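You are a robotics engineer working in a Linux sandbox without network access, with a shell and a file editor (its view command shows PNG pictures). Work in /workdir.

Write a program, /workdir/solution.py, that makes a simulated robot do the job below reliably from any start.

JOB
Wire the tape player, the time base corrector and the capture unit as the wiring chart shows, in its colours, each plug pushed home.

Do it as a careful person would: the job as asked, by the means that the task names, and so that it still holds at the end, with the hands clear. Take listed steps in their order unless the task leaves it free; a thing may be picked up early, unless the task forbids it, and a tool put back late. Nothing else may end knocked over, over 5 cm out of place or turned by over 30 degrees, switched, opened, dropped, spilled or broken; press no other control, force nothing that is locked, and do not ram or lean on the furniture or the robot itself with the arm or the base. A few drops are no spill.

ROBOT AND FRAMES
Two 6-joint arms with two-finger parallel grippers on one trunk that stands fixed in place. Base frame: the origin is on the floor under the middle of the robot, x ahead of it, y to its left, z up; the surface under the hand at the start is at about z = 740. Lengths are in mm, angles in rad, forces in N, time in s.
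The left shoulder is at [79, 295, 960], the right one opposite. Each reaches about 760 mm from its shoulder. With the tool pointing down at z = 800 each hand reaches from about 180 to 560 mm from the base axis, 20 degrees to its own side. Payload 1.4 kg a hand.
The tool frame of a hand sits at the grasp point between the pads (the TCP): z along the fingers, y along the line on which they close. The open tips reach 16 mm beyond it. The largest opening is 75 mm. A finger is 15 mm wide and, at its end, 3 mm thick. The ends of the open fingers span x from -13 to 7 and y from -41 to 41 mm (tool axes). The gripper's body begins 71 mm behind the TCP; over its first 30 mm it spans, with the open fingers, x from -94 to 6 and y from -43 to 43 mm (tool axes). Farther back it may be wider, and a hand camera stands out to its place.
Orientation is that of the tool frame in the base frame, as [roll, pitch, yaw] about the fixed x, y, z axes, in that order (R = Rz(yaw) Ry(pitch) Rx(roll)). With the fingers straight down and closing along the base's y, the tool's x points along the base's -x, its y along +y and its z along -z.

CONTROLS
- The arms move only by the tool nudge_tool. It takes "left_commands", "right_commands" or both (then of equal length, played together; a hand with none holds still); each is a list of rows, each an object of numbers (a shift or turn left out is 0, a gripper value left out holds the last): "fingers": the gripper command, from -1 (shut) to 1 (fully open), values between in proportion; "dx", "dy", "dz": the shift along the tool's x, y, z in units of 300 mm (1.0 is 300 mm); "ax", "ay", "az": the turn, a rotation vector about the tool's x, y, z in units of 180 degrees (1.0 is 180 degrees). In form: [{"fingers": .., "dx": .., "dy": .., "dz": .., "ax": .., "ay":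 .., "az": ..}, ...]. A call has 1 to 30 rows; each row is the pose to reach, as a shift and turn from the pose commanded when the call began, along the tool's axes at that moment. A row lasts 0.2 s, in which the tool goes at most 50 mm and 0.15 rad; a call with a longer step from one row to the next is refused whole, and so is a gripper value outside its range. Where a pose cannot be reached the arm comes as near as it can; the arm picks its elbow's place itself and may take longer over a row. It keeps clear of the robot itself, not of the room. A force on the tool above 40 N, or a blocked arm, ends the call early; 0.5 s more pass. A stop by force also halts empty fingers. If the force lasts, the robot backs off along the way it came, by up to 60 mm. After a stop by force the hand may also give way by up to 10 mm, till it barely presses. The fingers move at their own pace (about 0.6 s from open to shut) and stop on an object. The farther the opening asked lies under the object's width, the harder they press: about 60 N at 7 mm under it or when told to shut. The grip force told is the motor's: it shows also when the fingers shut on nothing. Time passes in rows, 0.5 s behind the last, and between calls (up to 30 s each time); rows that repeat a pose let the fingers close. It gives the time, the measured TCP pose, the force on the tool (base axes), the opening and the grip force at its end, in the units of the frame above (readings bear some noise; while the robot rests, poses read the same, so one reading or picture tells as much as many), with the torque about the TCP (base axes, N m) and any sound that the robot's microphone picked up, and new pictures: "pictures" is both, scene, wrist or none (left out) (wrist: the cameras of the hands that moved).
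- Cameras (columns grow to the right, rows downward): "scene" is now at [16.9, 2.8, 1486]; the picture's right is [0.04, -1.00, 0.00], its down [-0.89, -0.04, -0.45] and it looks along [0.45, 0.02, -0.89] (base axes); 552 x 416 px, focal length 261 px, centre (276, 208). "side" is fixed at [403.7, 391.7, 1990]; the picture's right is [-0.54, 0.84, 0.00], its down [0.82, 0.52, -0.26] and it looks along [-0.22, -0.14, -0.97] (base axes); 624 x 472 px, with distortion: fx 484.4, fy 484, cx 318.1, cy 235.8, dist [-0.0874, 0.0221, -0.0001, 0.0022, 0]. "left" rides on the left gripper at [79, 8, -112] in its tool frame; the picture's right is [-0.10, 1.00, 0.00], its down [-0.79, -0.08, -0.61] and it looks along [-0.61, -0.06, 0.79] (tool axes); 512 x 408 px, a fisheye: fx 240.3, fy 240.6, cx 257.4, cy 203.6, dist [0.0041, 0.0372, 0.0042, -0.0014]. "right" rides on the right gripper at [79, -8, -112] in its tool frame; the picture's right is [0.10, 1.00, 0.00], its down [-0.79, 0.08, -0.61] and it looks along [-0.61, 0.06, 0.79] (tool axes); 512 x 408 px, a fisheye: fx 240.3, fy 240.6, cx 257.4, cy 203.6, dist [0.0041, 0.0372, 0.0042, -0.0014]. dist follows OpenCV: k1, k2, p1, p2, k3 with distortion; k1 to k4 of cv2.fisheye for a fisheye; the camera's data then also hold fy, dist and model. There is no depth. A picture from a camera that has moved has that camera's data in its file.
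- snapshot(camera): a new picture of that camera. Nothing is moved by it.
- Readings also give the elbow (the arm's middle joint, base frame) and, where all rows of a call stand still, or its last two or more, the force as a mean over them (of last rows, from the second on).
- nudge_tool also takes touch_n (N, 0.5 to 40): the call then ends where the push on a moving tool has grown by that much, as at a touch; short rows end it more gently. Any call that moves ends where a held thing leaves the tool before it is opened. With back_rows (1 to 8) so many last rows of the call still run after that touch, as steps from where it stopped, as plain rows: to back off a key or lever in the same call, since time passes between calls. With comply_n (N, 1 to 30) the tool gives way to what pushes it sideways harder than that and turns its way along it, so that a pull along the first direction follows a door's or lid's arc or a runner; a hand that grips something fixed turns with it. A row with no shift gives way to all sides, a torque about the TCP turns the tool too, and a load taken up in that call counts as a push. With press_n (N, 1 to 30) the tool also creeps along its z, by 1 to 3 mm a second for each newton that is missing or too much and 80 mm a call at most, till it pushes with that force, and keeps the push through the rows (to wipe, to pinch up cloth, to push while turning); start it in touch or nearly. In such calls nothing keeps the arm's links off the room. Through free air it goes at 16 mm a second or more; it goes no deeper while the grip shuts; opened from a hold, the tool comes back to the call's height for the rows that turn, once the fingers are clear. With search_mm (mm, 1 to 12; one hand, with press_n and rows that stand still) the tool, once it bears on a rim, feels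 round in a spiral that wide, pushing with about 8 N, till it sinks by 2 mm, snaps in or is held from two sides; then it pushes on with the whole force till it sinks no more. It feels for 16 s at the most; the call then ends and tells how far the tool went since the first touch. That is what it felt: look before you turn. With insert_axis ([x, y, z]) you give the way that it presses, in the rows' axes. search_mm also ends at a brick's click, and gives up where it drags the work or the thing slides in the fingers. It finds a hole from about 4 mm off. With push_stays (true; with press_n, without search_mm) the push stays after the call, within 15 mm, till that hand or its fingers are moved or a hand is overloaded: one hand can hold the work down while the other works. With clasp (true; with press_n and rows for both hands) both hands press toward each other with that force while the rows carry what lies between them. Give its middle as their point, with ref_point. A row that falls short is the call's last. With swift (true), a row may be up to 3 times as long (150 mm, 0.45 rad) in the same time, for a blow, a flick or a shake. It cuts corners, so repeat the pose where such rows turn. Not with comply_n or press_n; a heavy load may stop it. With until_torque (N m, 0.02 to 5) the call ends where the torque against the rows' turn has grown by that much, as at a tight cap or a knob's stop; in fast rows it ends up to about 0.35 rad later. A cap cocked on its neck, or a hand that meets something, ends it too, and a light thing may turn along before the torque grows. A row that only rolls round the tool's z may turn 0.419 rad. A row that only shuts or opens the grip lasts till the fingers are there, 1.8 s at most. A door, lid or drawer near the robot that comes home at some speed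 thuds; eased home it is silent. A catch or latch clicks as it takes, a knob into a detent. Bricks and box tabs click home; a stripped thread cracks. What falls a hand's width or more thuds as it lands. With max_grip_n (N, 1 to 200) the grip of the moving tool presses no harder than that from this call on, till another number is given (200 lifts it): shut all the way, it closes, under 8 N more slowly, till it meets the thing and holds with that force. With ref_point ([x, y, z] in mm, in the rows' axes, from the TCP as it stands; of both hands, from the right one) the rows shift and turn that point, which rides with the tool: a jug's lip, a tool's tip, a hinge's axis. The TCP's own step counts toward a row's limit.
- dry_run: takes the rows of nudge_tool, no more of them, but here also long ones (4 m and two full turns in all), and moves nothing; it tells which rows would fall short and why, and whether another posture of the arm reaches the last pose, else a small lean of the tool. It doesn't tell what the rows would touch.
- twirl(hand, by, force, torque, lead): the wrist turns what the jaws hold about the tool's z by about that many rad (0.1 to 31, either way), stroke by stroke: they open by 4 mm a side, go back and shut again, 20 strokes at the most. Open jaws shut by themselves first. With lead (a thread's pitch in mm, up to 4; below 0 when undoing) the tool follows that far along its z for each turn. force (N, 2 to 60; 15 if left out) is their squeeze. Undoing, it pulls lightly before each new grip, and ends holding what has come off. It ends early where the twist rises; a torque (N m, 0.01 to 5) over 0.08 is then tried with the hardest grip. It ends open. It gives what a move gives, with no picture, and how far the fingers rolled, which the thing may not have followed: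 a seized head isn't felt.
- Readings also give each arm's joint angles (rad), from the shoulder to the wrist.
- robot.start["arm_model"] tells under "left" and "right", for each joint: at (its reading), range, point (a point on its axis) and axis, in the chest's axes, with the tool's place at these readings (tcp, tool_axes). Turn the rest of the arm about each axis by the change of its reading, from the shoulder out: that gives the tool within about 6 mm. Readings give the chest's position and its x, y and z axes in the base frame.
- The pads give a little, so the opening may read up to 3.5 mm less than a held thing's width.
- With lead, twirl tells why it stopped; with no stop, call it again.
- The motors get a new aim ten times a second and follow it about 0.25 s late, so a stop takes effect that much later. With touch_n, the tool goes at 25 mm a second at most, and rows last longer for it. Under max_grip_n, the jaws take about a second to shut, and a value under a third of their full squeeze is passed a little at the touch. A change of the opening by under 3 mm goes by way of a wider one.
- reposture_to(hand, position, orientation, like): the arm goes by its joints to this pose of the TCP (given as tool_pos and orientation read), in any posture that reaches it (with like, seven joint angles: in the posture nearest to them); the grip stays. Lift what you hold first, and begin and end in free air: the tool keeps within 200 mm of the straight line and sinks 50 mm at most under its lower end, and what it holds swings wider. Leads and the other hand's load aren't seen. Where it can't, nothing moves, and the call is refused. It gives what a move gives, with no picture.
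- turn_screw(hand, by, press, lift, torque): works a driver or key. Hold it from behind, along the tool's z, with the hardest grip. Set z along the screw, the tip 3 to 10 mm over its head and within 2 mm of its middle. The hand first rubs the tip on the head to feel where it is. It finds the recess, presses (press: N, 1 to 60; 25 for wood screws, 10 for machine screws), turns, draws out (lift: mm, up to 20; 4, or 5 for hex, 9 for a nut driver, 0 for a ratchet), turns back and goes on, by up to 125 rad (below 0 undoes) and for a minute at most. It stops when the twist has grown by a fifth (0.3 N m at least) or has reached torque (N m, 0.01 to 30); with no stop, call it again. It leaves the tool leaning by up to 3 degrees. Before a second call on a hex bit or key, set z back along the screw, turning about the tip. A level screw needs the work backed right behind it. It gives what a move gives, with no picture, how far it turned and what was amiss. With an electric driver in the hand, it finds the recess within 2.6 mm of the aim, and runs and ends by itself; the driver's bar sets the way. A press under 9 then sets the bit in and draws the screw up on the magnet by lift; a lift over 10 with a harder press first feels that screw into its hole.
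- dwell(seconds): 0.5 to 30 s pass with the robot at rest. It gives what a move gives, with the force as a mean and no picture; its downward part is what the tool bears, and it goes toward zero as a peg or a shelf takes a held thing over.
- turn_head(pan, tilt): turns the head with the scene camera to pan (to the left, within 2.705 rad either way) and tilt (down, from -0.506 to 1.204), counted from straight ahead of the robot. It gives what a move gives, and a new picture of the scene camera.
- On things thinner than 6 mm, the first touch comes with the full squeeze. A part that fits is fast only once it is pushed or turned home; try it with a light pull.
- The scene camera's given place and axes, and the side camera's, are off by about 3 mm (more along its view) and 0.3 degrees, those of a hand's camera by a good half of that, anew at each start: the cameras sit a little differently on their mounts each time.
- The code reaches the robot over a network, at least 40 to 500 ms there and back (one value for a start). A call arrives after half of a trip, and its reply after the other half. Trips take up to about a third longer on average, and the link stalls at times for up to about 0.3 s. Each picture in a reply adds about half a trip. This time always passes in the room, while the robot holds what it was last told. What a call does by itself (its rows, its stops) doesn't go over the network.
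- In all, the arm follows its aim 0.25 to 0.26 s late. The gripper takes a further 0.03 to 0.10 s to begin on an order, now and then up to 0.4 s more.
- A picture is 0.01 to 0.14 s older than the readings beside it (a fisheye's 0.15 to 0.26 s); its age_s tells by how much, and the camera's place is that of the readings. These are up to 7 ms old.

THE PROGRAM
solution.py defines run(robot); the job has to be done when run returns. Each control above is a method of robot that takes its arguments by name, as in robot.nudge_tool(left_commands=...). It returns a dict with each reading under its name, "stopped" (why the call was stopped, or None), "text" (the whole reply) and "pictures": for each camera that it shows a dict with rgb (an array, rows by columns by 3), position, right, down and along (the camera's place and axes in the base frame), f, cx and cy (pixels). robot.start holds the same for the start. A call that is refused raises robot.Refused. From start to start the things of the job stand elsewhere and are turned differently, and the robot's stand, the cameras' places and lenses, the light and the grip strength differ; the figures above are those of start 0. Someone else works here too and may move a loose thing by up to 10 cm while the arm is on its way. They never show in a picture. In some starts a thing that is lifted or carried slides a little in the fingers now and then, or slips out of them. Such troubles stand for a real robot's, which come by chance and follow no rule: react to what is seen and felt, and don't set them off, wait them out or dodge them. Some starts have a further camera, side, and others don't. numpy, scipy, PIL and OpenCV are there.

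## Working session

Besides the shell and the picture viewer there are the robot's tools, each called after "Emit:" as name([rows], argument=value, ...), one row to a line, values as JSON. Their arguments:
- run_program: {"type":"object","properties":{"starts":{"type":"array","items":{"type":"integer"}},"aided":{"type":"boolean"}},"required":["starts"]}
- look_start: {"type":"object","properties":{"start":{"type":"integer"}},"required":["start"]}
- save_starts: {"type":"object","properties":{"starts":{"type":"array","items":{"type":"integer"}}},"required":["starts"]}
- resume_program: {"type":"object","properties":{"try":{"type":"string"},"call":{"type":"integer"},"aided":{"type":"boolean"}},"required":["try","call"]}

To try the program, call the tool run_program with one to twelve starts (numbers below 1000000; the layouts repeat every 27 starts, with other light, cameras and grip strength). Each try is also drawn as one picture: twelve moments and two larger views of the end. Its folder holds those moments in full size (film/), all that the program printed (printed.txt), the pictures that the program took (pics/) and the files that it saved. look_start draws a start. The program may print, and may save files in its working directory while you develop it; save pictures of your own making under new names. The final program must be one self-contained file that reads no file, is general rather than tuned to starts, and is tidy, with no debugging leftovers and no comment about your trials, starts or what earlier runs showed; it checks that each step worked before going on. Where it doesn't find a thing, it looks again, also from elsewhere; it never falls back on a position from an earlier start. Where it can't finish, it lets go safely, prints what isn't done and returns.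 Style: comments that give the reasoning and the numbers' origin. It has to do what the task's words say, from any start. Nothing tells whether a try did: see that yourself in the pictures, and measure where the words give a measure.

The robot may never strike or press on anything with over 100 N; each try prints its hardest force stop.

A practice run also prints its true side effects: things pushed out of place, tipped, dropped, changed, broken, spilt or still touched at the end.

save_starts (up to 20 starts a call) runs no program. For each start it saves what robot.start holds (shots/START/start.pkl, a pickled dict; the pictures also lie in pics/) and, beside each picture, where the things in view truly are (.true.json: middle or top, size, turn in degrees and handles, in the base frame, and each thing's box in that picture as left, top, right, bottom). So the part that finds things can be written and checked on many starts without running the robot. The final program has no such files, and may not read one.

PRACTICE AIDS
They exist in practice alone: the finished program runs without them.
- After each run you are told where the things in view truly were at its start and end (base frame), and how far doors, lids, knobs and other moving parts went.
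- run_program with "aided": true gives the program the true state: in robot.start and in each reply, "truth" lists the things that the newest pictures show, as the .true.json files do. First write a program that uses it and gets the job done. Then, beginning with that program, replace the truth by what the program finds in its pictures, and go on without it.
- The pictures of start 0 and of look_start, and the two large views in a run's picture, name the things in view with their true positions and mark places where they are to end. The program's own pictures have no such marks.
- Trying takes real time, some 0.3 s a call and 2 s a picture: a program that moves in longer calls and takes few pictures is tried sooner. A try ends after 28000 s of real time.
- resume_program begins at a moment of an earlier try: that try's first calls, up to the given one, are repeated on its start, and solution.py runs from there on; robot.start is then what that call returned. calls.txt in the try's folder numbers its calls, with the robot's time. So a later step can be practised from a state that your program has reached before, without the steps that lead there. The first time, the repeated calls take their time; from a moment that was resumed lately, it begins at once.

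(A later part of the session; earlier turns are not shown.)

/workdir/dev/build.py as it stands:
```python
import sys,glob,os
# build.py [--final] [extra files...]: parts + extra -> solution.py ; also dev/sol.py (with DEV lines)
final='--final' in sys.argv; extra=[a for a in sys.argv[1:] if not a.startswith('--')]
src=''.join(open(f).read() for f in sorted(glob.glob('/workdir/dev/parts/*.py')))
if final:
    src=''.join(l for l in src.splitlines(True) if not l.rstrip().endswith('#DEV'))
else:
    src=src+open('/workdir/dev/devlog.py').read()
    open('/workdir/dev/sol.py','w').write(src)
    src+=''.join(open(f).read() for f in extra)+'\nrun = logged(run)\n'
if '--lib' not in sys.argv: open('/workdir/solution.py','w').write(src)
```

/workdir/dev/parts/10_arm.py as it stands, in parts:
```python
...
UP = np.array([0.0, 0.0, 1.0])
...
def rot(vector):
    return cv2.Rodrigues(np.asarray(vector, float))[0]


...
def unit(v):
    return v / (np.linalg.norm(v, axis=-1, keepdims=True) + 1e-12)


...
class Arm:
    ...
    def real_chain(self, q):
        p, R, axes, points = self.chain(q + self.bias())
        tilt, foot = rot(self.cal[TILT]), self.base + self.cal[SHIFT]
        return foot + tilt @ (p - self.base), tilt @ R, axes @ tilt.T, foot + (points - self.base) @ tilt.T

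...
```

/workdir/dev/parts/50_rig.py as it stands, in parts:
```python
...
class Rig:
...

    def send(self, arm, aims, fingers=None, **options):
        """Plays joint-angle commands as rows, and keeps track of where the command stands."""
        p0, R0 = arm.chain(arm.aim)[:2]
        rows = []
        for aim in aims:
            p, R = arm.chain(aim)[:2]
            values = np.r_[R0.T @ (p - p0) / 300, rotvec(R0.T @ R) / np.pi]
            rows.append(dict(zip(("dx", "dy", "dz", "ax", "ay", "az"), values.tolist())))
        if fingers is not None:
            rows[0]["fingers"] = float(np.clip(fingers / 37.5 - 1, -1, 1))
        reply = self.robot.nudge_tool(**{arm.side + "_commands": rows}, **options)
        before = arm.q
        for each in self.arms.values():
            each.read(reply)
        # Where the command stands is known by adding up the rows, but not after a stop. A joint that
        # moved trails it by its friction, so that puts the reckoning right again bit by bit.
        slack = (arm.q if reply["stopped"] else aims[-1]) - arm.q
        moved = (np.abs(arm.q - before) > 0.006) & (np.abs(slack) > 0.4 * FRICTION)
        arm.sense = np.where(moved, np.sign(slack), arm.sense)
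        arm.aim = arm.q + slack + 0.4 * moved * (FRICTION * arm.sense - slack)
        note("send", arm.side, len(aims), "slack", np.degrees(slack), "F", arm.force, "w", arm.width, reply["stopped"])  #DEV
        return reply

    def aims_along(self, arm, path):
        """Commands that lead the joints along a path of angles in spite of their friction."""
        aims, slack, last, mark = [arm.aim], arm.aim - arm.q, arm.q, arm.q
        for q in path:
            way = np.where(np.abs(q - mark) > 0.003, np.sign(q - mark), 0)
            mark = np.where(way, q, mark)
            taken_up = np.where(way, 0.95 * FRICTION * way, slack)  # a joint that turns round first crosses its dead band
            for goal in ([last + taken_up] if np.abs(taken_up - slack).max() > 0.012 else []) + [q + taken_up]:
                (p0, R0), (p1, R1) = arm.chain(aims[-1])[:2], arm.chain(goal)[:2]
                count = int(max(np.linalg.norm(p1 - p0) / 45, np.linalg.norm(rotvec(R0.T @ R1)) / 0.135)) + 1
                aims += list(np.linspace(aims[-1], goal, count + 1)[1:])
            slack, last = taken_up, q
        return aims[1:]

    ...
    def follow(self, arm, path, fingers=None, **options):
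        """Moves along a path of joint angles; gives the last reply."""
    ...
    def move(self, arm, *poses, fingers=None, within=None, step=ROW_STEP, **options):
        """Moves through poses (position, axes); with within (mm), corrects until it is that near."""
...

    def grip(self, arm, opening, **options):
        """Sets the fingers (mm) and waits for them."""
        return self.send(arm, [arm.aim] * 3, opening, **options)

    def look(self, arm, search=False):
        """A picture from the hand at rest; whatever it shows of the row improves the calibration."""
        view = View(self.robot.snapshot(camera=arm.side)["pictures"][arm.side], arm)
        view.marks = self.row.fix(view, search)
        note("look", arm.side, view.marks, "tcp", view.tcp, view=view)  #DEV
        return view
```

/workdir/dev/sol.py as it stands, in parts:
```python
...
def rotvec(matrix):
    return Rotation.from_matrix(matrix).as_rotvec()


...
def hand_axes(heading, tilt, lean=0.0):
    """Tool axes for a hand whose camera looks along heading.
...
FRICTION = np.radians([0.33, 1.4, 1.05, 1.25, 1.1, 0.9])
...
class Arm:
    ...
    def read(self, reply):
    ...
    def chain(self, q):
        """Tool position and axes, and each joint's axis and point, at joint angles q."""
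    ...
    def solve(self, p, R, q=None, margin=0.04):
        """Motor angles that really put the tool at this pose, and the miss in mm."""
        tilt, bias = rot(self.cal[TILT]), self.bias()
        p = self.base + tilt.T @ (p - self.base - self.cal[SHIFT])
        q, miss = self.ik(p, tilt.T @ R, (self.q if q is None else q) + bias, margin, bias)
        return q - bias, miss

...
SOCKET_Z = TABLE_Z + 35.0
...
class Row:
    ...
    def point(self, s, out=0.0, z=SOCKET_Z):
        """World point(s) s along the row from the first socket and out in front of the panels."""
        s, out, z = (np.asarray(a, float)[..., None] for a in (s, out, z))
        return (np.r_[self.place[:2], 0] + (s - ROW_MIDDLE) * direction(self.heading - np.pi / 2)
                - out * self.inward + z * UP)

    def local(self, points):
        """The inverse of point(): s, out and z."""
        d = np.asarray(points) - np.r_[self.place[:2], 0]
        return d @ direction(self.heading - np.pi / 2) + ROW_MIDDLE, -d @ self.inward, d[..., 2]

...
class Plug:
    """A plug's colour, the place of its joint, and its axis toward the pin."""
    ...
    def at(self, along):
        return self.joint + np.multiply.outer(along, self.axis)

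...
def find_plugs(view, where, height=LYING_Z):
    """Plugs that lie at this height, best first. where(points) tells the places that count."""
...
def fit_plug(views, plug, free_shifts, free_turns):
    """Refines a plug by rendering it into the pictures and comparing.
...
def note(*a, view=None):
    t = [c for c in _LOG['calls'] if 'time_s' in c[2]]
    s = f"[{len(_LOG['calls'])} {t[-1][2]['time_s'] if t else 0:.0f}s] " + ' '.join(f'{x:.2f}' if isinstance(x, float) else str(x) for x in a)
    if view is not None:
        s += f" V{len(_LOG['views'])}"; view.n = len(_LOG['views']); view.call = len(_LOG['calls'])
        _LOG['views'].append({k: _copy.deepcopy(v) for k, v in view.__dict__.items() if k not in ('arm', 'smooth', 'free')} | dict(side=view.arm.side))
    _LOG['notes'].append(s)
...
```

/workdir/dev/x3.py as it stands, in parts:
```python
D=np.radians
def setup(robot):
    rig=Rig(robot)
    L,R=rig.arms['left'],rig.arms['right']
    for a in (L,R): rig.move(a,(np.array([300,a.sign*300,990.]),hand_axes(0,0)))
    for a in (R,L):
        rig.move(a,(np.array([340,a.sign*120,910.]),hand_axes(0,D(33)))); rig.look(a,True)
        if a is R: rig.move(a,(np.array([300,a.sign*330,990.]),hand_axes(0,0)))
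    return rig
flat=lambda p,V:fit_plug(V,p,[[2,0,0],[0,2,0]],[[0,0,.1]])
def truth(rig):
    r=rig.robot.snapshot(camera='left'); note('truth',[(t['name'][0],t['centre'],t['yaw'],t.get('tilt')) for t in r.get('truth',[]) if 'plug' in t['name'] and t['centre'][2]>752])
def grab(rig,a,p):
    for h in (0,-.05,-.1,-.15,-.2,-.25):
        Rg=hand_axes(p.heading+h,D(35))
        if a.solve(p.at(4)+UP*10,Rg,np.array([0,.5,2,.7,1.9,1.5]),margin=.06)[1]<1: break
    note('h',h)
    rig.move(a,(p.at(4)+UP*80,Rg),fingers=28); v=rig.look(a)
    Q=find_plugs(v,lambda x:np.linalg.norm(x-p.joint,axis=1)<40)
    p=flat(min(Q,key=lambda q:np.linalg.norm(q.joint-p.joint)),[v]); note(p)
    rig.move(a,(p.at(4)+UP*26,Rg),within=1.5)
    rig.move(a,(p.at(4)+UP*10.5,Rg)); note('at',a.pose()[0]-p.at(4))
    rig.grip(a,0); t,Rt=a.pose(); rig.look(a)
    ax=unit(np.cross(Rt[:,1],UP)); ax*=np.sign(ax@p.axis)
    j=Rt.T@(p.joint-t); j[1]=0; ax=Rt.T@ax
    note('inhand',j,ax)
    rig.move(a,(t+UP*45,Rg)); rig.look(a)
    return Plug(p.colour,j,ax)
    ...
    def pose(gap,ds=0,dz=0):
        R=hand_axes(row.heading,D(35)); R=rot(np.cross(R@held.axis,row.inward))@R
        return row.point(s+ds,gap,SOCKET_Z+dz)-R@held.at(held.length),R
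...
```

View /workdir/dev/v/a.png

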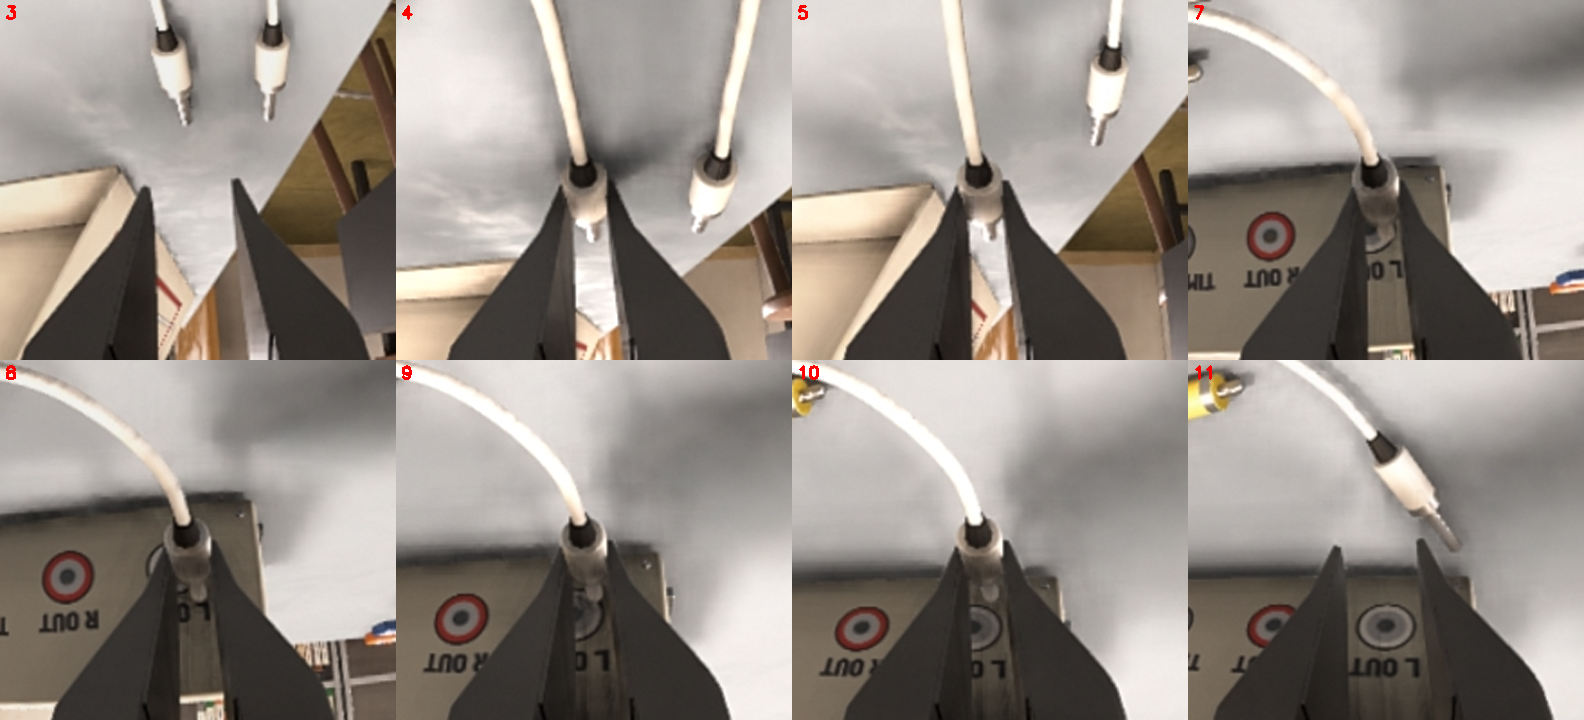

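```bash
cd /workdir/dev
python3 - <<'E'
s=open('parts/50_rig.py').read()
s=s.replace("        arm.aim = arm.q + slack + 0.4 * moved * (FRICTION * arm.sense - slack)\n","        arm.aim = arm.q + np.clip(slack + 0.3 * moved * (FRICTION * arm.sense - slack), -1.3 * FRICTION, 1.3 * FRICTION)\n")
open('parts/50_rig.py','w').write(s)
s=open('x3.py').read()
open('xbase.py','w').write(s[:s.index('def grab')])
E
cat > x4.py <<'E'
def run(robot):
    rig=setup(robot); row=rig.row; a=rig.arms['left']
    def dry(p,R):
        p0,R0=a.chain(a.aim)[:2]; rows=[]
        for pp in (p*[0,1,0]+[380,0,p[2]],p):
            v=np.r_[R0.T@(pp-p0)/300,rotvec(R0.T@R)/np.pi]; rows.append(dict(zip(("dx","dy","dz","ax","ay","az"),v.tolist())))
        return robot._r.dry_run(left_commands=rows)['text']
    for y,z,h,t in ((300,760,0,35),(100,760,0,35),(0,760,0,35),(100,820,0,35),(100,880,0,35),(100,760,0,0),(300,760,80,35),(100,760,-60,35),(100,900,0,0),(100,760,-60,0),(100,760,-120,10)):
        note('dry',y,z,h,t,dry(np.array([120.,y,z]),hand_axes(D(h),D(t)))[:300].replace('\n','|'))
    K=np.array([80,80,80,10,10,10.])
    R=hand_axes(row.heading,D(42))
    rig.move(a,(row.point(133,45,795),R),fingers=0); rig.look(a)
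    rig.move(a,(row.point(133,22,790),R),within=1.5)
    q=a.solve(row.point(133,14,790),R)[0]
    rig.follow(a,[q]); aim=a.aim.copy()
    t,_,ax,pt=a.chain(q); tip=t+R@[-8,0,16]; J=np.cross(ax,tip-pt).T/1000; base=aim.copy()
    for F in ([0,0,0],[3,0,0],[6,0,0],[9,0,0],[12,0,0],[16,0,0],[20,0,0],[20,4,0],[20,-4,0],[20,0,4],[20,0,-4],[16,0,0],[12,0,0],[8,0,0],[4,0,0],[0,0,0]):
        new=base+J.T@F/K; a.aim=aim
        r=rig.send(a,list(np.linspace(aim,new,4)[1:])+[new]*4); aim=new
        t,_,ax,pt=a.chain(a.q); tau=np.vstack([np.cross(ax,t-pt).T/1000,ax.T]).T@np.r_[r['left_mean force'],r['left_torque']]
        note('F',F,r['left_mean force'],'dq',np.degrees(a.q-q),'slack',np.degrees(aim-a.q),'tau',tau,'tcp',a.pose()[0])
        if r['stopped']: break
    rig.look(a)
    rig.move(a,(row.point(133,60,800),R))
E
python3 build.py xbase.py x4.py
```

```text
(no output)
```

Emit:
run_program(starts=[0], aided=true)

```text
start 0: the program ran to its end; ended at 55 s after 33 calls; force stops 0; side effects: none; picture: runs/009_start0/film.png
truly, at the start (base frame, mm): white lead middle [275.0, 184.0, 744.0]; white plug middle [213.0, 368.0, 747.0], turned 13.0 degrees; white plug middle [255.0, 374.0, 747.0], turned 14.0 degrees; red lead middle [344.0, 38.0, 743.0]; red plug middle [286.0, -145.0, 747.0], turned -12.0 degrees; red plug middle [327.0, -155.0, 747.0], turned 162.0 degrees; yellow lead middle [315.0, 137.0, 743.0]; yellow plug middle [303.0, 267.0, 747.0], turned -2.0 degrees; yellow plug middle [340.0, 249.0, 747.0], turned -166.0 degrees; yellow lead middle [296.0, -243.0, 743.0]; yellow plug middle [312.0, -365.0, 747.0], turned 28.0 degrees; yellow plug middle [352.0, -353.0, 747.0], turned -171.0 degrees
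truly, at the end (base frame, mm): white lead middle [275.0, 184.0, 744.0]; white plug middle [213.0, 368.0, 747.0], turned 13.0 degrees; white plug middle [255.0, 374.0, 747.0], turned 14.0 degrees; red lead middle [344.0, 38.0, 743.0]; red plug middle [286.0, -145.0, 747.0], turned -12.0 degrees; red plug middle [327.0, -155.0, 747.0], turned 162.0 degrees; yellow lead middle [315.0, 137.0, 743.0]; yellow plug middle [303.0, 267.0, 747.0], turned -2.0 degrees; yellow plug middle [340.0, 249.0, 747.0], turned -166.0 degrees; yellow lead middle [296.0, -243.0, 743.0]; yellow plug middle [312.0, -365.0, 747.0], turned 28.0 degrees; yellow plug middle [352.0, -353.0, 747.0], turned -171.0 degrees; yellow t-shirt middle [822.0, 187.0, 772.0], its own corners (two of the hem, then the upper outer ends) [[846.0, 214.0, 741.0], [836.0, 155.0, 741.0], [851.0, 95.0, 741.0], [777.0, 233.0, 741.0]], the middle of its top edge [810.0, 170.0, 798.0], 20% lying open
```

```bash
cd /workdir/dev; grep -v ' send ' ../runs/009_start0/notes.txt | cut -c1-360
```

```text
[4 10s] look right 13 tcp [ 338.06 -120.02  906.02] V0
[7 18s] look left 16 tcp [341.39 124.71 896.98] V1
[7 18s] dry 300 760 0 35 left hand would fall short: row 2 (row 2: the arm would meet the robot's body; short by 197.0 mm and 0.0 rad; no clear posture reaches the last pose from here)
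[7 18s] dry 100 760 0 35 left hand would fall short: row 2 (row 2: the arm would meet the robot's body; short by 195.0 mm and 0.0 rad; no clear posture reaches the last pose from here)
[7 18s] dry 0 760 0 35 left hand would fall short: row 2 (row 2: the arm would meet the robot's body; short by 195.0 mm and 0.0 rad; no clear posture reaches the last pose from here)
[7 18s] dry 100 820 0 35 left hand would fall short: row 2 (row 2: the arm would meet the robot's body; short by 188.0 mm and 0.0 rad; no clear posture reaches the last pose from here)
[7 18s] dry 100 880 0 35 every row is in reach
[7 18s] dry 100 760 0 0 left hand would fall short: row 2 (row 2: the arm would meet the robot's body; short by 53.0 mm and 0.0 rad; no clear posture reaches the last pose from here)
[7 18s] dry 300 760 80 35 left hand would fall short: row 2 (row 2: the arm would meet the robot's body; short by 115.0 mm and 0.0 rad; no clear posture reaches the last pose from here)
[7 18s] dry 100 760 -60 35 left hand would fall short: row 2 (row 2: the arm would meet the robot's body; short by 121.0 mm and 0.0 rad; no clear posture reaches the last pose from here)
[7 18s] dry 100 900 0 0 every row is in reach
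[7 18s] dry 100 760 -60 0 left hand would fall short: row 2 (row 2: the arm would meet the robot's body; short by 102.0 mm and 0.0 rad; no clear posture reaches the last pose from here)
[7 18s] dry 100 760 -120 10 left hand would fall short: row 2 (row 2: the arm would meet the robot's body; short by 139.0 mm and 0.0 rad; no clear posture reaches the last pose from here)
[9 26s] look left 9 tcp [389.49 178.16 794.31] V2
[10 29s]   off [ 2.33 -1.72  1.56] [-0.21 -0.29 -0.08]
[11 31s]   off [-1.46 -0.21 -1.57] [-0.01  0.07 -0.15]
[12 33s]   off [-0.65  0.06 -1.1 ] [-0.02 -0.04 -0.16]
[14 37s] F [0, 0, 0] [-3.21, 0.38, 1.5] dq [ 0.22 -0.11  0.09  0.63 -0.08  0.32] slack [-0.39  1.41 -1.05  0.72 -0.97 -1.17] tau [ 0.25 -0.11  0.79  0.36 -0.03 -0.01] tcp [418.89 180.61 788.8 ]
[15 39s] F [3, 0, 0] [-6.24, 0.25, 2.29] dq [ 0.09 -0.09 -0.07  0.68  0.01  0.13] slack [-0.52  1.06 -1.72 -2.61 -0.27 -1.  ] tau [ 0.58  0.08  1.73  0.84 -0.14  0.06] tcp [420.08 181.38 789.38]
[16 42s] F [6, 0, 0] [-9.08, 0.22, 2.73] dq [ 0.01 -0.06  0.02  0.34  0.1  -0.07] slack [-0.7   0.7  -2.63 -5.56  0.42 -0.84] tau [ 0.94  0.33  2.67  1.29 -0.24  0.03] tcp [420.81 182.05 789.53]
[17 44s] F [9, 0, 0] [-12.47, 0.65, 3.47] dq [-0.18 -0.16 -0.12  0.48 -0.01 -0.22] slack [-0.76  0.47 -3.31 -8.99  1.32 -0.71] tau [ 1.21  0.62  3.85  1.91 -0.33 -0.  ] tcp [421.79 182.7  790.42]
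[18 46s] F [12, 0, 0] [-14.91, 0.48, 2.86] dq [-0.16 -0.2  -0.24  0.57  0.18 -0.31] slack [ -1.04   0.19  -4.02 -12.36   1.92  -0.66] tau [ 1.52  1.19  4.92  2.44 -0.48  0.05] tcp [422.51 182.9  791.1 ]
[19 48s] F [16, 0, 0] [-18.06, 0.6, 2.75] dq [-0.24 -0.15 -0.26  0.25  0.2  -0.49] slack [ -1.29  -0.3   -5.09 -16.43   2.94  -0.52] tau [ 1.81  1.69  6.15  3.04 -0.56  0.06] tcp [423.84 183.17 791.63]
[20 51s]    TEXT stops so far: 1
[20 51s]    TEXT stopped in row 7 (left hand): the arm was blocked (hand on something outside); the commanded pose is now the measured one
[20 51s] F [20, 0, 0] [-22.14, 0.62, 2.93] dq [ 0.1  -0.16 -0.2   1.03 -0.11  0.09] slack [ -1.97  -0.73  -6.25 -21.59   4.3   -1.13] tau [ 2.41  2.26  7.67  3.81 -0.87  0.04] tcp [419.86 181.09 789.62]
[21 51s] look left 7 tcp [418.86 180.81 788.71] V3
[22 54s]    TEXT stops so far: 1
```

```bash
cd /workdir/dev
python3 - <<'E'
s=open('parts/50_rig.py').read()
s=s.replace("def send(self, arm, aims, fingers=None, **options):","def send(self, arm, aims, fingers=None, touching=False, **options):")
s=s.replace('''        note("send"''','''        if touching:
            arm.aim = arm.q + slack
        note("send"''')
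s=s.replace('''    def grip(self''','''    def push(self, arm, p, R, force, at, way):
        """Holds the tool at a pose and presses with force (N) at the point at, ready to slide along way.

        The joints are springs, the wrist's so soft that 10 N would pitch the hand by 13 degrees.
        So each is wound up by just the torque it will have to bear.
        """
        q, _ = arm.solve(p, R)
        _, _, axes, points = arm.real_chain(q)
        ahead = arm.solve(p + 5 * way, R, q)[0] - arm.q
        aim = q + FRICTION * np.clip(ahead / 0.004, -0.9, 0.9) + np.cross(axes, at - points) @ force / 1000 / STIFFNESS
        return self.send(arm, self.steps(arm, arm.aim, aim, 0.6) + [aim] * 3, touching=True)

    @staticmethod
    def steps(arm, start, goal, pace=1.0):
        """Commands from start to goal, each within a row's limits of the one before."""
        (p0, R0), (p1, R1) = arm.chain(start)[:2], arm.chain(goal)[:2]
        count = int(max(np.linalg.norm(p1 - p0) / 45, np.linalg.norm(rotvec(R0.T @ R1)) / 0.135) / pace) + 1
        return list(np.linspace(start, goal, count + 1)[1:])

    def grip(self''')
a=s.index("                (p0, R0), (p1, R1) = arm.chain(aims[-1])"); b=s.index("            slack, last = taken_up")
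s=s[:a]+"                aims += self.steps(arm, aims[-1], goal)\n"+s[b:]
s=s.replace("return self.send(arm, [arm.aim] * 3, opening, **options)","return self.send(arm, [arm.aim] * 3, opening, touching=True, **options)")
open('parts/50_rig.py','w').write(s)
s=open('parts/10_arm.py').read()
s=s.replace("PLAY = ","STIFFNESS = np.array([80.0, 80, 80, 10, 10, 10])  # N m/rad, measured by pressing on a panel\nPLAY = ")
open('parts/10_arm.py','w').write(s)
E
cat > x5.py <<'E'
def grab(rig,a,p):
    for h in (0,-.05,-.1,-.15,-.2,-.25):
        Rg=hand_axes(p.heading+h,D(35))
        if a.solve(p.at(4)+UP*10,Rg,np.array([0,.5,2,.7,1.9,1.5]),margin=.06)[1]<1: break
    rig.move(a,(p.at(4)+UP*80,Rg),fingers=28); v=rig.look(a)
    Q=find_plugs(v,lambda x:np.linalg.norm(x-p.joint,axis=1)<40)
    p=flat(min(Q,key=lambda q:np.linalg.norm(q.joint-p.joint)),[v]); note(p)
    rig.move(a,(p.at(4)+UP*26,Rg),within=1.5); rig.look(a)
    rig.push(a,p.at(4)+UP*11,Rg,-2*UP,p.at(4),-UP); note('at',a.pose()[0]-p.at(4))
    rig.grip(a,0); t,Rt=a.pose(); v=rig.look(a)
    ax=unit(np.cross(Rt[:,1],UP)); ax*=np.sign(ax@p.axis)
    j=p.joint-((p.joint-t)@Rt[:,1])*Rt[:,1]; j[2]=t[2]-10.3
    p=Plug(p.colour,j,ax); note('guess',p)
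    p=fit_plug([v],p,[4*ax,Rt[:,1]],[0.02*UP]); note('fit',p)
    held=Plug(p.colour,Rt.T@(p.joint-t),Rt.T@p.axis)
    note('inhand',held.joint,held.axis)
    rig.move(a,(t+UP*45,Rg)); rig.look(a)
    rig.move(a,(np.array([345,t[1],t[2]+45]),Rg))
    return held
def put(rig,a,held,s,offs):
    row=rig.row
    def pose(gap,ds=0,dz=0):
        R=hand_axes(row.heading,D(35)); R=rot(np.cross(R@held.axis,row.inward))@R
        return row.point(s+ds,gap,SOCKET_Z+dz)-R@held.at(held.length),R
    def tip(): t,R=a.pose(); return np.r_[np.array(row.local(t+R@held.at(held.length)))-[s,0,SOCKET_Z],np.degrees(rotvec(R@pose(0)[1].T))]
    rig.move(a,pose(35,0,10)); rig.look(a)
    for ds,dz in offs:
        rig.move(a,pose(14,ds,dz)); rig.look(a)
        rig.move(a,pose(7,ds,dz),within=1); rig.look(a); note('TRY',ds,dz,tip())
        for F in (0,1,2,3,3,3,5,5,8,12,16)[:11 if (ds,dz)==offs[-1] else 6]:
            r=rig.push(a,*pose(tip()[1]-4,ds,dz),F*row.inward,row.point(s),row.inward); note('  F',F,tip(),r['left_mean force'] if 'left_mean force' in r else '')
        rig.look(a); truth(rig)
        if (ds,dz)==offs[-1]: break
        for F in (0,-2,-4,-8,-12,-16):
            r=rig.push(a,*pose(tip()[1]+6,ds,dz),F*row.inward,row.point(s),-row.inward); note('  F',F,tip(),r['left_mean force'] if 'left_mean force' in r else '')
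            if tip()[1]>3: break
    rig.push(a,*a.pose(),0*UP,a.pose()[0],0*UP); note('relaxed',tip()); rig.look(a)
    rig.grip(a,26); rig.look(a); truth(rig)
    t,R=a.pose(); rig.move(a,(t+UP*50-row.inward*20,R)); rig.look(a); truth(rig)
def run(robot):
    rig=setup(robot); row=rig.row; a=rig.arms['left']
    where=lambda p:(p[:,0]>170)&(row.local(p)[1]>15)&(abs(p[:,1])<500)
    for col,s in (('white',0),('yellow',161.5)):
        rig.move(a,(row.point(30,150,900),hand_axes(row.heading,D(0))),fingers=75); v=rig.look(a)
        P=find_plugs(v,where); note(P)
        p=flat(max([q for q in P if q.colour==col and q.score>0.75],key=lambda q:q.joint[1]),[v])
        put(rig,a,grab(rig,a,p),s,[(0,0),(0,2.5),(0,-2.5),(2.5,0),(-2.5,0),(0.01,0)])
E
python3 build.py xbase.py x5.py
```

```text
(no output)
```

Emit:
run_program(starts=[0], aided=true)

```text
start 0: the program ran to its end; ended at 465 s after 282 calls; force stops 0; side effects: none; picture: runs/010_start0/film.png
truly, at the start (base frame, mm): white lead middle [275.0, 184.0, 744.0]; white plug middle [213.0, 368.0, 747.0], turned 13.0 degrees; white plug middle [255.0, 374.0, 747.0], turned 14.0 degrees; red lead middle [344.0, 38.0, 743.0]; red plug middle [286.0, -145.0, 747.0], turned -12.0 degrees; red plug middle [327.0, -155.0, 747.0], turned 162.0 degrees; yellow lead middle [315.0, 137.0, 743.0]; yellow plug middle [303.0, 267.0, 747.0], turned -2.0 degrees; yellow plug middle [340.0, 249.0, 747.0], turned -166.0 degrees; yellow lead middle [296.0, -243.0, 743.0]; yellow plug middle [312.0, -365.0, 747.0], turned 28.0 degrees; yellow plug middle [352.0, -353.0, 747.0], turned -171.0 degrees
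truly, at the end (base frame, mm): white lead middle [288.0, 189.0, 747.0]; white plug middle [213.0, 369.0, 747.0], turned 15.0 degrees; white plug middle [425.0, 320.0, 776.0], turned -88.0 degrees; red lead middle [344.0, 38.0, 743.0]; red plug middle [286.0, -145.0, 747.0], turned -12.0 degrees; red plug middle [327.0, -155.0, 747.0], turned 163.0 degrees; yellow lead middle [328.0, 124.0, 751.0]; yellow plug middle [421.0, 157.0, 776.0], turned -99.0 degrees; yellow plug middle [339.0, 251.0, 747.0], turned -176.0 degrees; yellow lead middle [296.0, -243.0, 743.0]; yellow plug middle [312.0, -365.0, 747.0], turned 28.0 degrees; yellow plug middle [352.0, -353.0, 747.0], turned -171.0 degrees; yellow t-shirt middle [822.0, 187.0, 772.0], its own corners (two of the hem, then the upper outer ends) [[846.0, 214.0, 741.0], [836.0, 155.0, 741.0], [851.0, 95.0, 741.0], [777.0, 233.0, 741.0]], the middle of its top edge [810.0, 170.0, 798.0], 20% lying open
```

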